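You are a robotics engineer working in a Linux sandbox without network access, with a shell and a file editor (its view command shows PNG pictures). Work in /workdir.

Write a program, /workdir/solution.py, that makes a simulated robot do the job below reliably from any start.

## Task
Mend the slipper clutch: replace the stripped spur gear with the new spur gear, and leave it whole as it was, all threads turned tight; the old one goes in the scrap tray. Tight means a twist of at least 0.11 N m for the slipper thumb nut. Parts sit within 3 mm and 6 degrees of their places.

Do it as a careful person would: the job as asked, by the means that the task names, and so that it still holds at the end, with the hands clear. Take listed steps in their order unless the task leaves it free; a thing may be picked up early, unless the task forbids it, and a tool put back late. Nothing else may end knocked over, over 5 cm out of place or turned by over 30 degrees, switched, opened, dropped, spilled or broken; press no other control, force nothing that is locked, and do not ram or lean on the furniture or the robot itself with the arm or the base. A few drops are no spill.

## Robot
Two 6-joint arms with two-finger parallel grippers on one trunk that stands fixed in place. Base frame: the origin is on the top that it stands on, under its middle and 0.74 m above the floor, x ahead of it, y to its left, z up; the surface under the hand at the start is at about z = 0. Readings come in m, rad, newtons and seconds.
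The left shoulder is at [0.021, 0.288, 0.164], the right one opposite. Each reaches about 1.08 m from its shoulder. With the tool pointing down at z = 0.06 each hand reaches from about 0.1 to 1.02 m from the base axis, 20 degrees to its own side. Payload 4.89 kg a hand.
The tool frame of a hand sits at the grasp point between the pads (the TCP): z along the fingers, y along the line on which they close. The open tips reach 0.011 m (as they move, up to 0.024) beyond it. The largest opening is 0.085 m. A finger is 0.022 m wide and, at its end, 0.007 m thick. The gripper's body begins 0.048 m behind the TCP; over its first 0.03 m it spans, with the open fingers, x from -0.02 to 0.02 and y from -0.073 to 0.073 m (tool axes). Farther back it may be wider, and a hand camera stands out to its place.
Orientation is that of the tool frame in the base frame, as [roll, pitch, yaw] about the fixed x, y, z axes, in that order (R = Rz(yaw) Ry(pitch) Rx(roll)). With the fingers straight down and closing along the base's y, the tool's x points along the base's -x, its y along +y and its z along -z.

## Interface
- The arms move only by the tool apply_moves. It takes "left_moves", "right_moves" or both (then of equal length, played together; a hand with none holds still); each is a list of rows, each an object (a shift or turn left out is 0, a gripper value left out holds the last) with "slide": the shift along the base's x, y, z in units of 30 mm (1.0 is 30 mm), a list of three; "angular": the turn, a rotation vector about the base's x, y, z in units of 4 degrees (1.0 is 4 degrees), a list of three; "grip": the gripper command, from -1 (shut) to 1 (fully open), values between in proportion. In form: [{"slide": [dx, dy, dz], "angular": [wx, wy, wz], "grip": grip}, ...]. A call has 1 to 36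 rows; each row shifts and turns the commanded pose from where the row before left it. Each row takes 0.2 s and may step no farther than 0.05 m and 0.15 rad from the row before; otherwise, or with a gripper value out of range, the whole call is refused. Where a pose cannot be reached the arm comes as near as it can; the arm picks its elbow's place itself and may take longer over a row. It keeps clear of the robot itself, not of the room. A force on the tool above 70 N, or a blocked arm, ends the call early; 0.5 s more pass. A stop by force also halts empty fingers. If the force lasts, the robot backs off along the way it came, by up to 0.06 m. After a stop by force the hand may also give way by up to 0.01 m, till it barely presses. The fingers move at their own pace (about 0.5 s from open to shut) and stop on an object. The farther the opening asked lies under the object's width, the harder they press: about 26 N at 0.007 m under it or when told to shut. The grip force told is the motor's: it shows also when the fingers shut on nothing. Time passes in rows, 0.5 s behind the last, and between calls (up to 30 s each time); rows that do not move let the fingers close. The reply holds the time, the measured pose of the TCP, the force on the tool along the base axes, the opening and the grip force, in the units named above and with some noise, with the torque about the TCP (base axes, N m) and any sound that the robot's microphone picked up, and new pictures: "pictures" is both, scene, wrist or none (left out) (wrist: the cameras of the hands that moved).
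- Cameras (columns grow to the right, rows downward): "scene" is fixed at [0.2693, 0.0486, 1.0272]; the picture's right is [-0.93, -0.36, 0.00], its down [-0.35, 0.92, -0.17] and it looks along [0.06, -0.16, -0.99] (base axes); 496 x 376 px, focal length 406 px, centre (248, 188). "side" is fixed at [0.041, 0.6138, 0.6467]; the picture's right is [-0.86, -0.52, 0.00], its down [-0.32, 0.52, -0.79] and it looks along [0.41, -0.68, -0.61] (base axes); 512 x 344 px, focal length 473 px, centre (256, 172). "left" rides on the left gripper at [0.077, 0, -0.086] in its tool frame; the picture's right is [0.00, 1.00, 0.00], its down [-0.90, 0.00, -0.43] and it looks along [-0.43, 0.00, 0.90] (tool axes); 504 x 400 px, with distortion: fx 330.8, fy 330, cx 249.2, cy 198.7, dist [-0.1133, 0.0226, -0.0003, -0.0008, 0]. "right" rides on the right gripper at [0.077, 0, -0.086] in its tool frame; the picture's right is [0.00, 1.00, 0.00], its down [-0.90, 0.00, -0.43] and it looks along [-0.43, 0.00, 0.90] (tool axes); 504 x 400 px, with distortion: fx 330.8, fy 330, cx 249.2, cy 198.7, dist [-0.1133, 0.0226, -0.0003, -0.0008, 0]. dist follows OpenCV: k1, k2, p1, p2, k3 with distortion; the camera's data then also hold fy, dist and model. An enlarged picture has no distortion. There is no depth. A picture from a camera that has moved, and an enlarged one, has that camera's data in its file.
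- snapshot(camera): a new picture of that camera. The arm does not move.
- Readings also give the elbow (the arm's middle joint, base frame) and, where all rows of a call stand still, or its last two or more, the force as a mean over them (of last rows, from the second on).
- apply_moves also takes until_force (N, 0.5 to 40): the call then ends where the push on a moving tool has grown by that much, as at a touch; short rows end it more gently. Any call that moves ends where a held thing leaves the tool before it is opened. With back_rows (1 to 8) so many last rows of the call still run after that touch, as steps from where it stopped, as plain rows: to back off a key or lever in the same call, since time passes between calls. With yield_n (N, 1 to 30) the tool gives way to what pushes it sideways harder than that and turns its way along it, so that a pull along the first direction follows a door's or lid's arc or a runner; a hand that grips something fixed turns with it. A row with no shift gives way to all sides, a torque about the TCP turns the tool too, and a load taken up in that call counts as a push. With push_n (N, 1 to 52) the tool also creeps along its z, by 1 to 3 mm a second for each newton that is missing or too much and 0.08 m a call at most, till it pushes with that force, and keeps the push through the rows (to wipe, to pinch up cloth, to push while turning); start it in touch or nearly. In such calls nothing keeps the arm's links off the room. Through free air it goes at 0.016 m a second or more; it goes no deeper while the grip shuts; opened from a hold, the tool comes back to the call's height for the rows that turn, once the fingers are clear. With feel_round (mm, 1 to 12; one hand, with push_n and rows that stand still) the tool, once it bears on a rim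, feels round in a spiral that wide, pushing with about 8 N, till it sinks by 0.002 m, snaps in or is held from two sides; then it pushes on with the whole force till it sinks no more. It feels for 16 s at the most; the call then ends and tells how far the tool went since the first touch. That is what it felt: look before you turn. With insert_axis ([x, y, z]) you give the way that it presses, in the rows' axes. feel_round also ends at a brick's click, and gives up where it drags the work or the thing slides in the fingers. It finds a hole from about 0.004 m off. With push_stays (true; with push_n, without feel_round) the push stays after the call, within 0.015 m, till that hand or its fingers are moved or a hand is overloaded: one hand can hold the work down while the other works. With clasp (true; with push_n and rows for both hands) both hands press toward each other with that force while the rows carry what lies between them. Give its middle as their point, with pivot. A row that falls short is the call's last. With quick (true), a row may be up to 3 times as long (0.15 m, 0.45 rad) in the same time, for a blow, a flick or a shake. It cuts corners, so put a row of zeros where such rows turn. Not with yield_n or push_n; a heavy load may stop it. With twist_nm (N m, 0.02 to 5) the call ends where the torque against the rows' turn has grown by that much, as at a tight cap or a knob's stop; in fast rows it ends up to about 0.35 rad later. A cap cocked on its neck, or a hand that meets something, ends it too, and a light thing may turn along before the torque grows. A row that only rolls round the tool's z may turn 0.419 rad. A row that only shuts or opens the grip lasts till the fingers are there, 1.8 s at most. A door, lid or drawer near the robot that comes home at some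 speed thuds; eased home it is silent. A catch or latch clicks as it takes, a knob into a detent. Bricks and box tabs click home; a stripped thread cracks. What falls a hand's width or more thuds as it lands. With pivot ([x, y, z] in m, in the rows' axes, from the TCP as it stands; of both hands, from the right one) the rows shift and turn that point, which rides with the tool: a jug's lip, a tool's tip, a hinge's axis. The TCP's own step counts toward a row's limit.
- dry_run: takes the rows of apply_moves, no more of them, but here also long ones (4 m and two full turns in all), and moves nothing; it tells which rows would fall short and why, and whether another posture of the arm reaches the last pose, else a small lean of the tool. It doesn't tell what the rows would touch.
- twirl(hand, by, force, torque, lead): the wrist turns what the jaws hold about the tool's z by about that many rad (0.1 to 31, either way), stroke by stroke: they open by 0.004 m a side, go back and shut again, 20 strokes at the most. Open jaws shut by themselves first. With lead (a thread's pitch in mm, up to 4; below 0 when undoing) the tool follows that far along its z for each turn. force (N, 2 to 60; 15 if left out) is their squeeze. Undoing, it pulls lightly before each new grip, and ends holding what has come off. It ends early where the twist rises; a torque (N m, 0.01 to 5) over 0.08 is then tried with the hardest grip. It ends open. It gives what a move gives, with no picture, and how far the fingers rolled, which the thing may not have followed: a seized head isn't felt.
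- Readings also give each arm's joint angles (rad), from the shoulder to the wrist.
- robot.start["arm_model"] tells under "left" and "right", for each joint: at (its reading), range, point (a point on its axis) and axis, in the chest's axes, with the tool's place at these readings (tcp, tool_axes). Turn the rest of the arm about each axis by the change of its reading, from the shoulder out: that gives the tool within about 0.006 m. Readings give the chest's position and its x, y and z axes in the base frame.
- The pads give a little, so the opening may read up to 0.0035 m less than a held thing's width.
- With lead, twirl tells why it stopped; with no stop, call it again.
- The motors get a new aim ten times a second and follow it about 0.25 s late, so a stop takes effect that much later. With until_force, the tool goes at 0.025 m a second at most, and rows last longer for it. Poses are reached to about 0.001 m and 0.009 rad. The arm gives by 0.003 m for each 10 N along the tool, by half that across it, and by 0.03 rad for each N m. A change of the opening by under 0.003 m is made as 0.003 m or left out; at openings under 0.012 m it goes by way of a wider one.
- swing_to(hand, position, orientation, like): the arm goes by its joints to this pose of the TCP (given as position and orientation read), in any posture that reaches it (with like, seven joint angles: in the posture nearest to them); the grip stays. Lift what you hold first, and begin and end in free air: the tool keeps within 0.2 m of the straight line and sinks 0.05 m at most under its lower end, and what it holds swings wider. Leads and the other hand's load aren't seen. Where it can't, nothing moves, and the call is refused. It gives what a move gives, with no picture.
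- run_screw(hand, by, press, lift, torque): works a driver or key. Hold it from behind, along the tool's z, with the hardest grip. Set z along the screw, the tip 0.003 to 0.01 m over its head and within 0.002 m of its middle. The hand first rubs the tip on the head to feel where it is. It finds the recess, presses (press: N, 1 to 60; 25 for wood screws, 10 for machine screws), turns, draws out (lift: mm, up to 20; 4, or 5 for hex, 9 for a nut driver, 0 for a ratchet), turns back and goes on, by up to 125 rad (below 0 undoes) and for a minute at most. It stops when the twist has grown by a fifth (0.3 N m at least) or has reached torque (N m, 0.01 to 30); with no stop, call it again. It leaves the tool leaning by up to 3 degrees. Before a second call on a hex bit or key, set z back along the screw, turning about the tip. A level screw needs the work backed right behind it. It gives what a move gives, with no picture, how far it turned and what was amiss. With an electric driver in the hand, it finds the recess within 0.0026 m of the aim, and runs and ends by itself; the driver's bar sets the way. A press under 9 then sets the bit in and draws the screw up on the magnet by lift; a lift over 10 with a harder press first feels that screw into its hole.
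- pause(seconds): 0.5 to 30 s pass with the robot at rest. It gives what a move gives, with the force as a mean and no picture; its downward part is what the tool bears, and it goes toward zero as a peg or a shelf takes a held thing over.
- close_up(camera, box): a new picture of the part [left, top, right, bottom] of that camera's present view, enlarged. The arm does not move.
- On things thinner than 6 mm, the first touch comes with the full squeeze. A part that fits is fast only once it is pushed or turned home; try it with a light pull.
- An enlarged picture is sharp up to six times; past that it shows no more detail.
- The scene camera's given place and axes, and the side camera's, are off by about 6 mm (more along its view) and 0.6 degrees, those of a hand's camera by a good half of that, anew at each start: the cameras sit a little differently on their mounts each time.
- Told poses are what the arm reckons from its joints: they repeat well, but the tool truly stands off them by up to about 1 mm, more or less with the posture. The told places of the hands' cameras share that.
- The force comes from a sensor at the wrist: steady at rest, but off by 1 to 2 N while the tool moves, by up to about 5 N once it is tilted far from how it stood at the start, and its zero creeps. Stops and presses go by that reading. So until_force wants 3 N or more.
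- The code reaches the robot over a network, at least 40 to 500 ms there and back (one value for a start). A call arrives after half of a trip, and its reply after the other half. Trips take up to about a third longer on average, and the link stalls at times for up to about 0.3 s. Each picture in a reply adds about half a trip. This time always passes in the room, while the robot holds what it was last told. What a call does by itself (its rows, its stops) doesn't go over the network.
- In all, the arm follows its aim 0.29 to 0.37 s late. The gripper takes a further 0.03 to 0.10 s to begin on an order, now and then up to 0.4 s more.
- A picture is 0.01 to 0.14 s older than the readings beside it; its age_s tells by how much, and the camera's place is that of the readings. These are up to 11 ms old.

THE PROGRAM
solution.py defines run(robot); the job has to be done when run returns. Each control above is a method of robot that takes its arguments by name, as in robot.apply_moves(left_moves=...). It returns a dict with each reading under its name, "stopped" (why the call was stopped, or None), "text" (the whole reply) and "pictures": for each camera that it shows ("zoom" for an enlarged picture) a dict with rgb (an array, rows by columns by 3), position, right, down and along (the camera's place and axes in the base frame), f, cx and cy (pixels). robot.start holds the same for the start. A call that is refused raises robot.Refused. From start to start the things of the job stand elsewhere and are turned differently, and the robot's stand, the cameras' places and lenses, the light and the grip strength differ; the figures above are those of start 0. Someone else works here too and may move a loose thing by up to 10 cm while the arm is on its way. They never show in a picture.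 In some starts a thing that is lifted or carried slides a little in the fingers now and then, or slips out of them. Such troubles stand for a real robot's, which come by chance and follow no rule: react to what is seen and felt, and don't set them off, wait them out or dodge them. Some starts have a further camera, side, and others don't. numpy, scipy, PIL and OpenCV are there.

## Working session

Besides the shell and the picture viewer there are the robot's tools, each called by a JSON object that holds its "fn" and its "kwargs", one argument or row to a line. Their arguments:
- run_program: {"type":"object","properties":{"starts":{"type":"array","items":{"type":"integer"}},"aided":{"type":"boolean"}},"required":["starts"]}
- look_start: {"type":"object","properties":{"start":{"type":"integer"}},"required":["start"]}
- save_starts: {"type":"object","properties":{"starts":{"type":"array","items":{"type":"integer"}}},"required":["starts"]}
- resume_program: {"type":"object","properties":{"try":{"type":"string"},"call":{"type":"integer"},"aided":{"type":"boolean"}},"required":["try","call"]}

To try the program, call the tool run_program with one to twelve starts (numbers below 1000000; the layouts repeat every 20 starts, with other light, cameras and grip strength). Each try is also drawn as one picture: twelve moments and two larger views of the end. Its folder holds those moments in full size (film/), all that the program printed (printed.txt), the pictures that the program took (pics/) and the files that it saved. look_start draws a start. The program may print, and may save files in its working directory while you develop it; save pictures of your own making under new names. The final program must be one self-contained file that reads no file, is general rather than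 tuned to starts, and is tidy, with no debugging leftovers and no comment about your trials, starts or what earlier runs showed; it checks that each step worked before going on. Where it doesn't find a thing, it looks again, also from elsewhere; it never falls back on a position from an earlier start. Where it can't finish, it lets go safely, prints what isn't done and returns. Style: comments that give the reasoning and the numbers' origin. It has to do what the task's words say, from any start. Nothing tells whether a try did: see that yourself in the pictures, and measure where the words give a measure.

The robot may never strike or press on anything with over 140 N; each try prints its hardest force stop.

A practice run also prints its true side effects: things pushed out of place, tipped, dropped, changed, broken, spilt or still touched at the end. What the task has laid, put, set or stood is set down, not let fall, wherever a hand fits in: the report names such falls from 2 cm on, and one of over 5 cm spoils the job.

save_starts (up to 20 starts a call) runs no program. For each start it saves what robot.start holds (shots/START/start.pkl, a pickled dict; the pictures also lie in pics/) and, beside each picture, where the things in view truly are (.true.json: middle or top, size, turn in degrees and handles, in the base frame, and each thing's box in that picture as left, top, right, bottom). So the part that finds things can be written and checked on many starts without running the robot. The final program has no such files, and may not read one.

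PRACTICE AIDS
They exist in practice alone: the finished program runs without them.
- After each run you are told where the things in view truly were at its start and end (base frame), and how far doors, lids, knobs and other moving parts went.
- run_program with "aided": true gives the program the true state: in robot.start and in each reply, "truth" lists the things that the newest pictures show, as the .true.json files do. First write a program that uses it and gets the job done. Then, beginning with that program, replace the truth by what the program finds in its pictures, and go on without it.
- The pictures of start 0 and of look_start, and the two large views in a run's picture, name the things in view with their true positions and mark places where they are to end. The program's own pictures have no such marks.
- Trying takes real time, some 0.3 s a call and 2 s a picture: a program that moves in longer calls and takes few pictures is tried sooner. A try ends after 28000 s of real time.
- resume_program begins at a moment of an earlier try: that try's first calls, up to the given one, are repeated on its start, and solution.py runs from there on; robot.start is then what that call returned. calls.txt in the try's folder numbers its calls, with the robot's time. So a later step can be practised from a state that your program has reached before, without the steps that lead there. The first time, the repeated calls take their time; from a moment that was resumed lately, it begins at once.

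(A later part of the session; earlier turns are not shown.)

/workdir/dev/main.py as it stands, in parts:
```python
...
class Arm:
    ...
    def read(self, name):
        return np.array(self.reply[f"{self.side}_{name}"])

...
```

```bash
cd /workdir && cat dev/build.sh && dev/build.sh final && wc -l solution.py && diff solution.py dev/main.py && echo same && python3 -c "import ast;ast.parse(open('solution.py').read())" && sed -n 1,260p solution.py
```

```text
#!/bin/bash
# build.sh final | build.sh dev [patch files...]
cd /workdir
if [ "$1" = final ]; then cp dev/main.py solution.py; else shift; cat dev/main.py dev/harness.py "$@" > solution.py; fi
python3 -m py_compile solution.py && wc -l solution.py
1391 solution.py
1391 solution.py
same
"""Mends the slipper clutch: the stripped spur gear is swapped for the new one.

The left hand does the job, guided by its own camera. It unscrews the thumb nut, lays
nut, spring and plate on the board, sets the stripped gear down in the scrap tray, and
puts the new gear, plate, spring and nut on the shaft. Each thing is found by matching
its outline to the edges in an enlarged picture, and is looked at again just before it
is gripped and just after it is let go. A step that fails is begun again from a new look.

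Lengths are in metres and angles in radians. The sizes and colours of the things are
measured in pictures of the hand camera; those of the hand come from its description.
"""
from dataclasses import dataclass, replace
from functools import cache
from itertools import islice, product

import cv2
import numpy as np
from scipy.optimize import least_squares
from scipy.spatial.transform import Rotation as Rot

MM = 1e-3
DEG = np.pi / 180
UP = np.array([0.0, 0.0, 1.0])
FLIP = Rot.from_rotvec([0, np.pi, 0])


class Setback(Exception):
    """A step did not work out; it can be begun again."""


class NoGrasp(Setback):
    """A part was found, but there is no room for the fingers round it."""


# ------------------------------------------------------------------------- geometry

def wrap(angle, middle=0.0, period=2 * np.pi):
    return (angle - middle + period / 2) % period - period / 2 + middle


def unit(vector):
    return vector / np.linalg.norm(vector)


def about_z(angle):
    return Rot.from_rotvec(angle * UP)


def turn_between(a, b):
    """The shortest turn that takes the unit vector a to the unit vector b."""
    normal = np.cross(a, b)
    sine = np.linalg.norm(normal)
    return Rot.from_rotvec(normal / max(sine, 1e-9) * np.arctan2(sine, a @ b))


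def pointing_down(yaw, lean=0.0):
    """A tool orientation. At yaw 0 the fingers close along y and the camera is on the
    robot's side; the lean is about the closing line, and above 0 it lifts the camera."""
    return about_z(yaw) * Rot.from_rotvec([0, lean, 0]) * FLIP


@dataclass(frozen=True, eq=False)
class Pose:
    """A place and an orientation; for a thing that was seen, also how well it matched."""
    p: np.ndarray
    R: Rot = Rot.identity()
    score: float = 0.0

    @property
    def axis(self):
        return self.R.apply(UP)

    @property
    def yaw(self):
        x = self.R.apply([1, 0, 0])
        return np.arctan2(x[1], x[0])

    def world(self, points):
        return self.R.apply(points) + self.p

    def local(self, points):
        return self.R.inv().apply(points - self.p)

    def carrying(self, inner):
        return Pose(self.world(inner.p), self.R * inner.R)

    def relative(self, outer):
        return Pose(self.local(outer.p), self.R.inv() * outer.R)

    def shifted(self, shift):
        return replace(self, p=self.p + shift)

    def at(self, z):
        return Pose(at_height(self.p, z), self.R)

    def no_lower_than(self, z):
        return self.at(max(z, self.p[2]))


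def at_height(point, z):
    return np.array([point[0], point[1], z])


def apart(a, b):
    """The distance between two points as seen from above."""
    return np.hypot(a[0] - b[0], a[1] - b[1])


def ring(radius, z, count, middle=(0, 0)):
    """Rows of (point, direction) round a level circle."""
    a = np.arange(count) * 2 * np.pi / count
    return np.column_stack([middle[0] + radius * np.cos(a), middle[1] + radius * np.sin(a),
                            np.full(count, z), -np.sin(a), np.cos(a), np.zeros(count)])


# ----------------------------------------------------------------------- the things

@dataclass(frozen=True, eq=False)
class Part:
    """A round part, about its middle, with z along its axis."""
    name: str
    width: float
    height: float
    drums: tuple    # (radius, low, high) of the cylinders that it shows, less their chamfers
    bore: tuple     # (radius, z) of the rim of its bore
    colours: tuple  # its tints (see there); for a shiny part also those to which glare bleaches it
    seat: float     # the height of its middle when it is home on the shaft
    bite: float     # how far past its middle the finger tips go
    holes: int = 0  # a gear's teeth make no clean outline, so it is matched by its holes
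    shiny: bool = False  # glare can turn its flat top quite white

    def outline(self, eye):
        """Rows of (point, direction) along the edges that can be seen from eye."""
        face = np.copysign(self.bore[1], eye[2])
        lines = [ring(self.bore[0], face, 20)] if self.bore[0] else []
        if self.holes:
            middles = ring(HOLE_CIRCLE, 0, self.holes)
            return np.vstack(lines + [ring(HOLE_RADIUS, face, 10, m) for m in middles])
        off_axis, bearing = np.hypot(eye[0], eye[1]), np.arctan2(eye[1], eye[0])
        for radius, low, high in self.drums:
            lines += [ring(radius, low, 44), ring(radius, high, 44)]
            if off_axis > radius:
                count = int((high - low) * off_axis / np.linalg.norm(eye) / (1.2 * MM))
                flanks = bearing + np.array([1, -1]) * np.arccos(radius / off_axis)
                lines += [[radius * np.cos(a), radius * np.sin(a), z, 0, 0, 1]
                          for a, z in product(flanks, np.linspace(low, high, count + 2)[1:-1])]
        return self.visible(np.vstack(lines), eye)

    def skin(self, eye):
        """Points on the faces and flanks that can be seen from eye."""
        radius, low, high = self.drums[0]
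        middle = (radius + self.bore[0]) / 2
        rings = [ring(middle, low, 16), ring(middle, high, 16), ring(radius, (low + high) / 2, 32)]
        return self.visible(np.vstack(rings), eye)[:, :3]

    def visible(self, lines, eye):
        """Drops the points whose line of sight goes more than 0.2 mm deep through a drum."""
        p, sight = lines[:, :3], eye - lines[:, :3]
        nearest = -(p * sight)[:, :2].sum(1) / (sight * sight)[:, :2].sum(1)
        hidden = np.zeros(len(p), bool)
        for radius, low, high in self.drums:
            faces = np.array([[low + 0.2 * MM], [high - 0.2 * MM]])
            enter, leave = np.sort((faces - p[:, 2]) / sight[:, 2], axis=0).clip(0)
            closest = p + nearest.clip(enter, leave)[:, None] * sight
            hidden |= (leave > enter) & (np.hypot(*closest.T[:2]) < radius - 0.2 * MM)
        return lines[~hidden]

    def half_height(self, axis):
        """How far it extends above and below its middle with its axis so."""
        return abs(axis[2]) * self.height / 2 + np.hypot(axis[0], axis[1]) * self.width / 2


@dataclass(frozen=True, eq=False)
class Slab:
    """A rectangular thing, about the middle of its top, with y along its long side."""
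    name: str
    rims: tuple     # half sizes of the rectangles that its top shows, the outer one first
    colours: tuple
    top: float      # the height of its top where it belongs
    holes = 0
    shiny = False

    @property
    def width(self):
        return 2 * self.rims[0][1]

    def outline(self, eye):
        along = np.linspace(-0.8, 0.8, 16)  # the corners are rounded and left out
        return np.array([line for (x, y), side, t in product(self.rims, (1, -1), along)
                         for line in ([side * x, t * y, 0, 0, 1, 0], [t * x, side * y, 0, 1, 0, 0])])


BOARD = Slab("board", ((0.100, 0.220),), colours=((0.20, 0.36),), top=0.009)
BASE = Slab("gearbox", ((0.042, 0.066),), colours=((-0.35, -0.17),), top=0.017)
TRAY = Slab("scrap tray", ((0.038, 0.046), (0.035, 0.043)), colours=((1.36, -0.05),), top=0.027)
TRAY_DEPTH = 0.015
TABLE_TINT = (0.04, 0.08)

# The finger tips end 1 to 2 mm above a part's underside, so that they stay off what it lies on.
HUB = Part("hub", 0.032, 0.004, ((0.016, 0.0019, 0.002),), (0, 0),
           colours=((0.03, 0.06),), seat=0.079, bite=0.0)
OLD_GEAR = Part("stripped gear", 0.051, 0.008, ((0.024, -0.004, 0.004),), (0.0028, 0.004),
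                colours=((0.32, 0.36),), seat=0.085, bite=0.003, holes=10)
NEW_GEAR = replace(OLD_GEAR, name="new gear", colours=((0.04, 0.10),), bite=0.004)
PLATE = Part("plate", 0.032, 0.009, ((0.01596, -0.0042, 0.004),), (0.0028, 0.0046),
             colours=((1.77, 0.04), (0.8, 0.05), (0.42, 0.04)), seat=0.0935, bite=0.003, shiny=True)
SPRING = Part("spring", 0.014, 0.014, ((0.00625, -0.0054, 0.0057),), (0.0045, 0.005),
              colours=((0.07, 0.13),), seat=0.105, bite=0.0055)
NUT = Part("thumb nut", 0.024, 0.014, ((0.012, -0.0026, 0.0064), (0.007, -0.007, -0.003)),
           (0.0028, 0.007), colours=((0.36, 1.08), (0.08, 0.76)), seat=0.119, bite=0.0045, shiny=True)
HOLE_CIRCLE, HOLE_RADIUS = 19.5 * MM, 2.08 * MM
HOLE_PITCH = 36 * DEG       # holes and teeth repeat at this angle

SHAFT_TIP = 0.122
PITCH_MM = 0.8              # of the shaft's M5 thread
THREAD = 6 * PITCH_MM * MM  # the nut comes off after six turns
# The gearbox as blocks (x, y, half x, half y, top) about the shaft, with the pinion toward -y:
# foot, vise, the vise's knob, housing and pinion.
GEARBOX = ((0, -0.004, 0.042, 0.066, 0.017), (0, 0.015, 0.042, 0.028, 0.042),
           (-0.05, 0.017, 0.008, 0.011, 0.042), (0, -0.005, 0.027, 0.052, 0.073),
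           (0, -0.032, 0.009, 0.009, 0.091))
# The leaflet stands behind the board and leans away from it by 27 degrees.
LEAFLET_FOOT, LEAFLET_SLOPE, LEAFLET_TOP = 0.108, 2.0, 0.27

TIGHT = 0.17                # N m: the 0.11 asked for, and three times the sensor's noise on top


# --------------------------------------------------------------------------- seeing

GOOD_MATCH = 0.42           # an outline scores 0.5 to 0.8 on its thing and under 0.3 elsewhere
PART_MATCH = 0.25           # for an outline that is partly hidden, at a place that is known


class View:
    """A picture and its camera; mount is the camera's true shift and turn from its told pose."""

    def __init__(self, picture, mount=np.zeros(6)):
        self.picture = picture
        told = np.column_stack([picture["right"], picture["down"], picture["along"]])
        self.origin = picture["position"] + told @ mount[:3]
        self.axes = told @ Rot.from_rotvec(mount[3:]).as_matrix()
        self.focal = np.array([picture["f"], picture.get("fy", picture["f"])])
        self.centre = np.array([picture["cx"], picture["cy"]])
        self.dist = np.array(picture.get("dist", np.zeros(5)), float)
        self.fields = {}

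    def project(self, points):
        local = (points - self.origin) @ self.axes
        xy = local[..., :2] / np.maximum(local[..., 2:], MM)
        if self.dist.any():
            k1, k2, _, _, k3 = self.dist
            r2 = np.minimum((xy ** 2).sum(-1, keepdims=True), 1.5)  # the lens model ends there
            xy = xy * (1 + r2 * (k1 + r2 * (k2 + r2 * k3)))
        return xy * self.focal + self.centre

    def scale(self, point):
        """Pixels for each metre at that point."""
        return self.focal[0] / max((point - self.origin) @ self.axes[:, 2], MM)

    def sample(self, image, points, border=cv2.BORDER_CONSTANT):
```

{"fn": "run_program", "kwargs": {
  "starts": [212,213,214,215,216,217,218,219,220,221,222,223]
}}

```text
start 212: the program ran to its end; ended at 805 s after 316 calls; force stops 0; side effects: none; picture: runs/032_start212/film.png
truly, at the start (base frame, m): new spur gear middle [0.212, 0.217, 0.02], turned -90.0 degrees; slipper plate middle [0.212, 0.082, 0.093], turned -90.0 degrees; slipper spring middle [0.212, 0.082, 0.105], turned -90.0 degrees; slipper thumb nut middle [0.212, 0.082, 0.119], turned -90.0 degrees; stripped spur gear middle [0.212, 0.082, 0.085], turned -90.0 degrees; scrap tray top [0.212, -0.078, 0.013], turned -90.0 degrees; leaflet middle [0.461, 0.152, 0.133], turned -96.0 degrees; scrap tray middle [0.212, -0.078, 0.018], turned -90.0 degrees
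truly, at the end (base frame, m): new spur gear middle [0.211, 0.082, 0.085], turned -90.0 degrees; slipper plate middle [0.212, 0.082, 0.093], turned -90.0 degrees; slipper spring middle [0.211, 0.082, 0.105], turned -90.0 degrees; slipper thumb nut middle [0.212, 0.082, 0.119], turned 57.0 degrees; stripped spur gear middle [0.209, -0.078, 0.016], turned 0.0 degrees; scrap tray top [0.212, -0.078, 0.013], turned -90.0 degrees; clamped gearbox middle [0.204, 0.078, 0.065], turned -90.0 degrees; leaflet middle [0.461, 0.152, 0.133], turned -96.0 degrees; repair board middle [0.212, 0.082, 0.012], turned -90.0 degrees; scrap tray middle [0.212, -0.078, 0.018], turned -90.0 degrees
The clutch is mended, with its thumb nut tightened to 0.19 N m.

start 213: the program ran to its end; ended at 763 s after 325 calls; force stops 0; side effects: none; picture: runs/032_start213/film.png
truly, at the start (base frame, m): new spur gear middle [0.262, 0.217, 0.02], turned -90.0 degrees; slipper plate middle [0.262, 0.082, 0.093], turned -90.0 degrees; slipper thumb nut middle [0.262, 0.082, 0.119], turned -90.0 degrees; stripped spur gear middle [0.262, 0.082, 0.085], turned -90.0 degrees; scrap tray top [0.262, -0.078, 0.013], turned -90.0 degrees; leaflet middle [0.537, 0.02, 0.133], turned -99.0 degrees; scrap tray middle [0.262, -0.078, 0.018], turned -90.0 degrees
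truly, at the end (base frame, m): new spur gear middle [0.262, 0.083, 0.085], turned -90.0 degrees; slipper plate middle [0.262, 0.083, 0.093], turned -90.0 degrees; slipper thumb nut middle [0.262, 0.083, 0.119], turned 69.0 degrees; stripped spur gear middle [0.262, -0.077, 0.016], turned -9.0 degrees; scrap tray top [0.262, -0.078, 0.013], turned -90.0 degrees; clamped gearbox middle [0.254, 0.079, 0.065], turned -90.0 degrees; repair board middle [0.262, 0.082, 0.012], turned -90.0 degrees; leaflet middle [0.537, 0.02, 0.133], turned -99.0 degrees; scrap tray middle [0.262, -0.078, 0.018], turned -90.0 degrees
The clutch is mended, with its thumb nut tightened to 0.20 N m.

start 214: the program ran to its end; ended at 893 s after 334 calls; force stops 0; side effects: none; picture: runs/032_start214/film.png
truly, at the start (base frame, m): new spur gear middle [0.262, 0.217, 0.02], turned -90.0 degrees; slipper plate middle [0.262, 0.082, 0.093], turned -90.0 degrees; slipper thumb nut middle [0.262, 0.082, 0.119], turned -90.0 degrees; stripped spur gear middle [0.262, 0.082, 0.085], turned -90.0 degrees; scrap tray top [0.262, -0.078, 0.013], turned -90.0 degrees; leaflet middle [0.494, 0.152, 0.133], turned -87.0 degrees; scrap tray middle [0.262, -0.078, 0.018], turned -90.0 degrees
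truly, at the end (base frame, m): new spur gear middle [0.264, 0.083, 0.085], turned -89.0 degrees; slipper plate middle [0.264, 0.084, 0.093], turned -90.0 degrees; slipper thumb nut middle [0.264, 0.083, 0.119], turned 66.0 degrees; stripped spur gear middle [0.261, -0.076, 0.016], turned 9.0 degrees; scrap tray top [0.263, -0.078, 0.013], turned -90.0 degrees; clamped gearbox middle [0.256, 0.079, 0.065], turned -89.0 degrees; leaflet middle [0.494, 0.152, 0.133], turned -87.0 degrees; repair board middle [0.262, 0.083, 0.012], turned -90.0 degrees; scrap tray middle [0.263, -0.078, 0.018], turned -90.0 degrees
The clutch is mended, with its thumb nut tightened to 0.18 N m.

start 215: the program ran to its end; ended at 812 s after 329 calls; force stops 0; side effects: none; picture: runs/032_start215/film.png
truly, at the start (base frame, m): new spur gear middle [0.212, 0.217, 0.02], turned -90.0 degrees; slipper plate middle [0.212, 0.082, 0.093], turned -90.0 degrees; slipper thumb nut middle [0.212, 0.082, 0.119], turned -90.0 degrees; stripped spur gear middle [0.212, 0.082, 0.085], turned -90.0 degrees; scrap tray top [0.212, -0.078, 0.013], turned -90.0 degrees; leaflet middle [0.464, 0.134, 0.133], turned -88.0 degrees
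truly, at the end (base frame, m): new spur gear middle [0.211, 0.083, 0.085], turned -89.0 degrees; slipper plate middle [0.211, 0.083, 0.093], turned -89.0 degrees; slipper thumb nut middle [0.211, 0.083, 0.119], turned 55.0 degrees; stripped spur gear middle [0.211, -0.077, 0.016], turned 10.0 degrees; scrap tray top [0.212, -0.077, 0.013], turned -90.0 degrees; clamped gearbox middle [0.203, 0.079, 0.065], turned -90.0 degrees; leaflet middle [0.464, 0.134, 0.133], turned -88.0 degrees; repair board middle [0.212, 0.083, 0.012], turned -90.0 degrees; scrap tray middle [0.212, -0.077, 0.018], turned -90.0 degrees
The clutch is mended, with its thumb nut tightened to 0.21 N m.

start 216: the program ran to its end; ended at 827 s after 318 calls; force stops 0; side effects: none; picture: runs/032_start216/film.png
truly, at the start (base frame, m): new spur gear middle [0.262, 0.067, 0.02], turned -90.0 degrees; slipper plate middle [0.262, -0.068, 0.093], turned -90.0 degrees; slipper spring middle [0.262, -0.068, 0.105], turned -90.0 degrees; slipper thumb nut middle [0.262, -0.068, 0.119], turned -90.0 degrees; stripped spur gear middle [0.262, -0.068, 0.085], turned -90.0 degrees; scrap tray top [0.262, -0.228, 0.013], turned -90.0 degrees; leaflet middle [0.491, -0.195, 0.133], turned -93.0 degrees
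truly, at the end (base frame, m): new spur gear middle [0.26, -0.067, 0.085], turned -91.0 degrees; slipper plate middle [0.26, -0.067, 0.093], turned -91.0 degrees; slipper spring middle [0.26, -0.068, 0.105], turned -68.0 degrees; slipper thumb nut middle [0.26, -0.067, 0.119], turned 40.0 degrees; stripped spur gear middle [0.262, -0.228, 0.016], turned 0.0 degrees; scrap tray top [0.262, -0.228, 0.013], turned -90.0 degrees; clamped gearbox middle [0.252, -0.071, 0.065], turned -90.0 degrees; leaflet middle [0.491, -0.195, 0.133], turned -93.0 degrees; repair board middle [0.262, -0.068, 0.012], turned -90.0 degrees; scrap tray middle [0.262, -0.228, 0.018], turned -90.0 degrees
The clutch is mended, with its thumb nut tightened to 0.18 N m.

start 217: the program ran to its end; ended at 900 s after 330 calls; force stops 0; side effects: none; picture: runs/032_start217/film.png
truly, at the start (base frame, m): new spur gear middle [0.312, 0.167, 0.02], turned -90.0 degrees; slipper plate middle [0.312, 0.032, 0.093], turned -90.0 degrees; slipper thumb nut middle [0.312, 0.032, 0.119], turned -90.0 degrees; stripped spur gear middle [0.312, 0.032, 0.085], turned -90.0 degrees; scrap tray top [0.312, -0.128, 0.013], turned -90.0 degrees; leaflet middle [0.536, 0.016, 0.133], turned -93.0 degrees; scrap tray middle [0.312, -0.128, 0.018], turned -90.0 degrees; clamped gearbox middle [0.304, 0.028, 0.065], turned -90.0 degrees
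truly, at the end (base frame, m): new spur gear middle [0.312, 0.031, 0.085], turned -90.0 degrees; slipper plate middle [0.312, 0.031, 0.093], turned -90.0 degrees; slipper spring middle [0.312, 0.031, 0.105], turned -91.0 degrees; slipper thumb nut middle [0.312, 0.031, 0.119], turned 57.0 degrees; stripped spur gear middle [0.31, -0.127, 0.016], turned 0.0 degrees; scrap tray top [0.312, -0.128, 0.013], turned -90.0 degrees; leaflet middle [0.536, 0.016, 0.133], turned -93.0 degrees; clamped gearbox middle [0.304, 0.027, 0.065], turned -90.0 degrees; repair board middle [0.312, 0.032, 0.012], turned -90.0 degrees; scrap tray middle [0.312, -0.128, 0.018], turned -90.0 degrees
The clutch is mended, with its thumb nut tightened to 0.20 N m.

start 218: the program ran to its end; ended at 784 s after 313 calls; force stops 0; side effects: none; picture: runs/032_start218/film.png
truly, at the start (base frame, m): new spur gear middle [0.312, 0.067, 0.02], turned -90.0 degrees; slipper plate middle [0.312, -0.068, 0.093], turned -90.0 degrees; slipper thumb nut middle [0.312, -0.068, 0.119], turned -90.0 degrees; stripped spur gear middle [0.312, -0.068, 0.085], turned -90.0 degrees; scrap tray top [0.312, -0.228, 0.013], turned -90.0 degrees; leaflet middle [0.592, -0.091, 0.133], turned -97.0 degrees; clamped gearbox middle [0.304, -0.072, 0.065], turned -90.0 degrees; repair board middle [0.312, -0.068, 0.012], turned -90.0 degrees
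truly, at the end (base frame, m): new spur gear middle [0.312, -0.068, 0.085], turned -90.0 degrees; slipper plate middle [0.312, -0.068, 0.093], turned -90.0 degrees; slipper thumb nut middle [0.311, -0.068, 0.119], turned 53.0 degrees; stripped spur gear middle [0.312, -0.227, 0.016], turned 0.0 degrees; scrap tray top [0.312, -0.228, 0.013], turned -90.0 degrees; clamped gearbox middle [0.303, -0.072, 0.065], turned -90.0 degrees; repair board middle [0.312, -0.068, 0.012], turned -90.0 degrees; leaflet middle [0.592, -0.091, 0.133], turned -97.0 degrees; scrap tray middle [0.312, -0.228, 0.018], turned -90.0 degrees
The clutch is mended, with its thumb nut tightened to 0.21 N m.

start 219: the program ran to its end; ended at 765 s after 321 calls; force stops 0; side effects: none; picture: runs/032_start219/film.png
truly, at the start (base frame, m): new spur gear middle [0.212, 0.217, 0.02], turned -90.0 degrees; slipper plate middle [0.212, 0.082, 0.093], turned -90.0 degrees; slipper thumb nut middle [0.212, 0.082, 0.119], turned -90.0 degrees; stripped spur gear middle [0.212, 0.082, 0.085], turned -90.0 degrees; scrap tray top [0.212, -0.078, 0.013], turned -90.0 degrees; leaflet middle [0.48, 0.048, 0.133], turned -90.0 degrees; clamped gearbox middle [0.204, 0.078, 0.065], turned -90.0 degrees; scrap tray middle [0.212, -0.078, 0.018], turned -90.0 degrees; repair board middle [0.212, 0.082, 0.012], turned -90.0 degrees
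truly, at the end (base frame, m): new spur gear middle [0.211, 0.082, 0.085], turned -91.0 degrees; slipper plate middle [0.211, 0.082, 0.093], turned -90.0 degrees; slipper thumb nut middle [0.212, 0.082, 0.119], turned 60.0 degrees; stripped spur gear middle [0.211, -0.076, 0.016], turned 0.0 degrees; scrap tray top [0.212, -0.076, 0.013], turned -90.0 degrees; clamped gearbox middle [0.204, 0.078, 0.065], turned -90.0 degrees; leaflet middle [0.48, 0.048, 0.133], turned -90.0 degrees; repair board middle [0.212, 0.082, 0.012], turned -90.0 degrees; scrap tray middle [0.212, -0.076, 0.018], turned -90.0 degrees
The clutch is mended, with its thumb nut tightened to 0.19 N m.

start 220: the program ran to its end; ended at 886 s after 340 calls; force stops 0; side effects: none; picture: runs/032_start220/film.png
truly, at the start (base frame, m): new spur gear middle [0.262, 0.117, 0.02], turned -90.0 degrees; slipper plate middle [0.262, -0.018, 0.093], turned -90.0 degrees; slipper spring middle [0.262, -0.018, 0.105], turned -90.0 degrees; slipper thumb nut middle [0.262, -0.018, 0.119], turned -90.0 degrees; stripped spur gear middle [0.262, -0.018, 0.085], turned -90.0 degrees; scrap tray top [0.262, -0.178, 0.013], turned -90.0 degrees; leaflet middle [0.517, 0.057, 0.133], turned -88.0 degrees; scrap tray middle [0.262, -0.178, 0.018], turned -90.0 degrees; clamped gearbox middle [0.254, -0.022, 0.065], turned -90.0 degrees
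truly, at the end (base frame, m): new spur gear middle [0.261, -0.018, 0.085], turned -90.0 degrees; slipper plate middle [0.261, -0.017, 0.093], turned -91.0 degrees; slipper spring middle [0.261, -0.016, 0.105], turned -46.0 degrees; slipper thumb nut middle [0.261, -0.017, 0.119], turned 52.0 degrees; stripped spur gear middle [0.26, -0.177, 0.016], turned -1.0 degrees; scrap tray top [0.262, -0.177, 0.013], turned -90.0 degrees; clamped gearbox middle [0.253, -0.021, 0.065], turned -90.0 degrees; leaflet middle [0.517, 0.057, 0.133], turned -88.0 degrees; repair board middle [0.262, -0.018, 0.012], turned -90.0 degrees; scrap tray middle [0.262, -0.177, 0.018], turned -90.0 degrees
The clutch is mended, with its thumb nut tightened to 0.19 N m.

start 221: the program ran to its end; ended at 851 s after 328 calls; force stops 0; side effects: none; picture: runs/032_start221/film.png
truly, at the start (base frame, m): new spur gear middle [0.212, 0.117, 0.02], turned -90.0 degrees; slipper plate middle [0.212, -0.018, 0.093], turned -90.0 degrees; slipper spring middle [0.212, -0.018, 0.105], turned -90.0 degrees; slipper thumb nut middle [0.212, -0.018, 0.119], turned -90.0 degrees; stripped spur gear middle [0.212, -0.018, 0.085], turned -90.0 degrees; scrap tray top [0.212, -0.178, 0.013], turned -90.0 degrees; leaflet middle [0.473, -0.026, 0.133], turned -96.0 degrees
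truly, at the end (base frame, m): new spur gear middle [0.213, -0.018, 0.085], turned -90.0 degrees; slipper plate middle [0.212, -0.018, 0.093], turned -91.0 degrees; slipper spring middle [0.213, -0.016, 0.105], turned -22.0 degrees; slipper thumb nut middle [0.213, -0.018, 0.119], turned 54.0 degrees; stripped spur gear middle [0.213, -0.175, 0.016], turned -1.0 degrees; scrap tray top [0.212, -0.176, 0.013], turned -90.0 degrees; clamped gearbox middle [0.205, -0.022, 0.065], turned -90.0 degrees; leaflet middle [0.473, -0.026, 0.133], turned -96.0 degrees; repair board middle [0.212, -0.018, 0.012], turned -90.0 degrees; scrap tray middle [0.212, -0.176, 0.018], turned -90.0 degrees
The clutch is mended, with its thumb nut tightened to 0.23 N m.

start 222: the program ran to its end; ended at 832 s after 321 calls; force stops 0; side effects: none; picture: runs/032_start222/film.png
truly, at the start (base frame, m): new spur gear middle [0.312, 0.217, 0.02], turned -90.0 degrees; slipper plate middle [0.312, 0.082, 0.093], turned -90.0 degrees; slipper spring middle [0.312, 0.082, 0.105], turned -90.0 degrees; slipper thumb nut middle [0.312, 0.082, 0.119], turned -90.0 degrees; stripped spur gear middle [0.312, 0.082, 0.085], turned -90.0 degrees; scrap tray top [0.312, -0.078, 0.013], turned -90.0 degrees; leaflet middle [0.559, 0.176, 0.133], turned -85.0 degrees; scrap tray middle [0.312, -0.078, 0.018], turned -90.0 degrees; clamped gearbox middle [0.304, 0.078, 0.065], turned -90.0 degrees; repair board middle [0.312, 0.082, 0.012], turned -90.0 degrees
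truly, at the end (base frame, m): new spur gear middle [0.312, 0.082, 0.085], turned -90.0 degrees; slipper plate middle [0.312, 0.082, 0.093], turned -90.0 degrees; slipper spring middle [0.311, 0.081, 0.105], turned -90.0 degrees; slipper thumb nut middle [0.311, 0.082, 0.119], turned 60.0 degrees; stripped spur gear middle [0.311, -0.077, 0.016], turned 0.0 degrees; scrap tray top [0.312, -0.078, 0.013], turned -90.0 degrees; clamped gearbox middle [0.303, 0.078, 0.065], turned -90.0 degrees; leaflet middle [0.559, 0.176, 0.133], turned -85.0 degrees; repair board middle [0.312, 0.082, 0.012], turned -90.0 degrees; scrap tray middle [0.312, -0.078, 0.018], turned -90.0 degrees
The clutch is mended, with its thumb nut tightened to 0.18 N m.

start 223: the program ran to its end; ended at 845 s after 327 calls; force stops 0; side effects: none; picture: runs/032_start223/film.png
truly, at the start (base frame, m): new spur gear middle [0.212, 0.067, 0.02], turned -90.0 degrees; slipper plate middle [0.212, -0.068, 0.093], turned -90.0 degrees; slipper thumb nut middle [0.212, -0.068, 0.119], turned -90.0 degrees; stripped spur gear middle [0.212, -0.068, 0.085], turned -90.0 degrees; scrap tray top [0.212, -0.228, 0.013], turned -90.0 degrees; leaflet middle [0.469, -0.166, 0.133], turned -97.0 degrees
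truly, at the end (base frame, m): new spur gear middle [0.212, -0.066, 0.085], turned -90.0 degrees; slipper plate middle [0.212, -0.066, 0.093], turned -89.0 degrees; slipper thumb nut middle [0.212, -0.067, 0.119], turned 173.0 degrees; stripped spur gear middle [0.214, -0.228, 0.016], turned -180.0 degrees; scrap tray top [0.212, -0.228, 0.013], turned -90.0 degrees; clamped gearbox middle [0.204, -0.071, 0.065], turned -90.0 degrees; leaflet middle [0.469, -0.166, 0.133], turned -97.0 degrees; repair board middle [0.212, -0.068, 0.012], turned -90.0 degrees; scrap tray middle [0.212, -0.228, 0.018], turned -90.0 degrees
The clutch is mended, with its thumb nut tightened to 0.19 N m.
```

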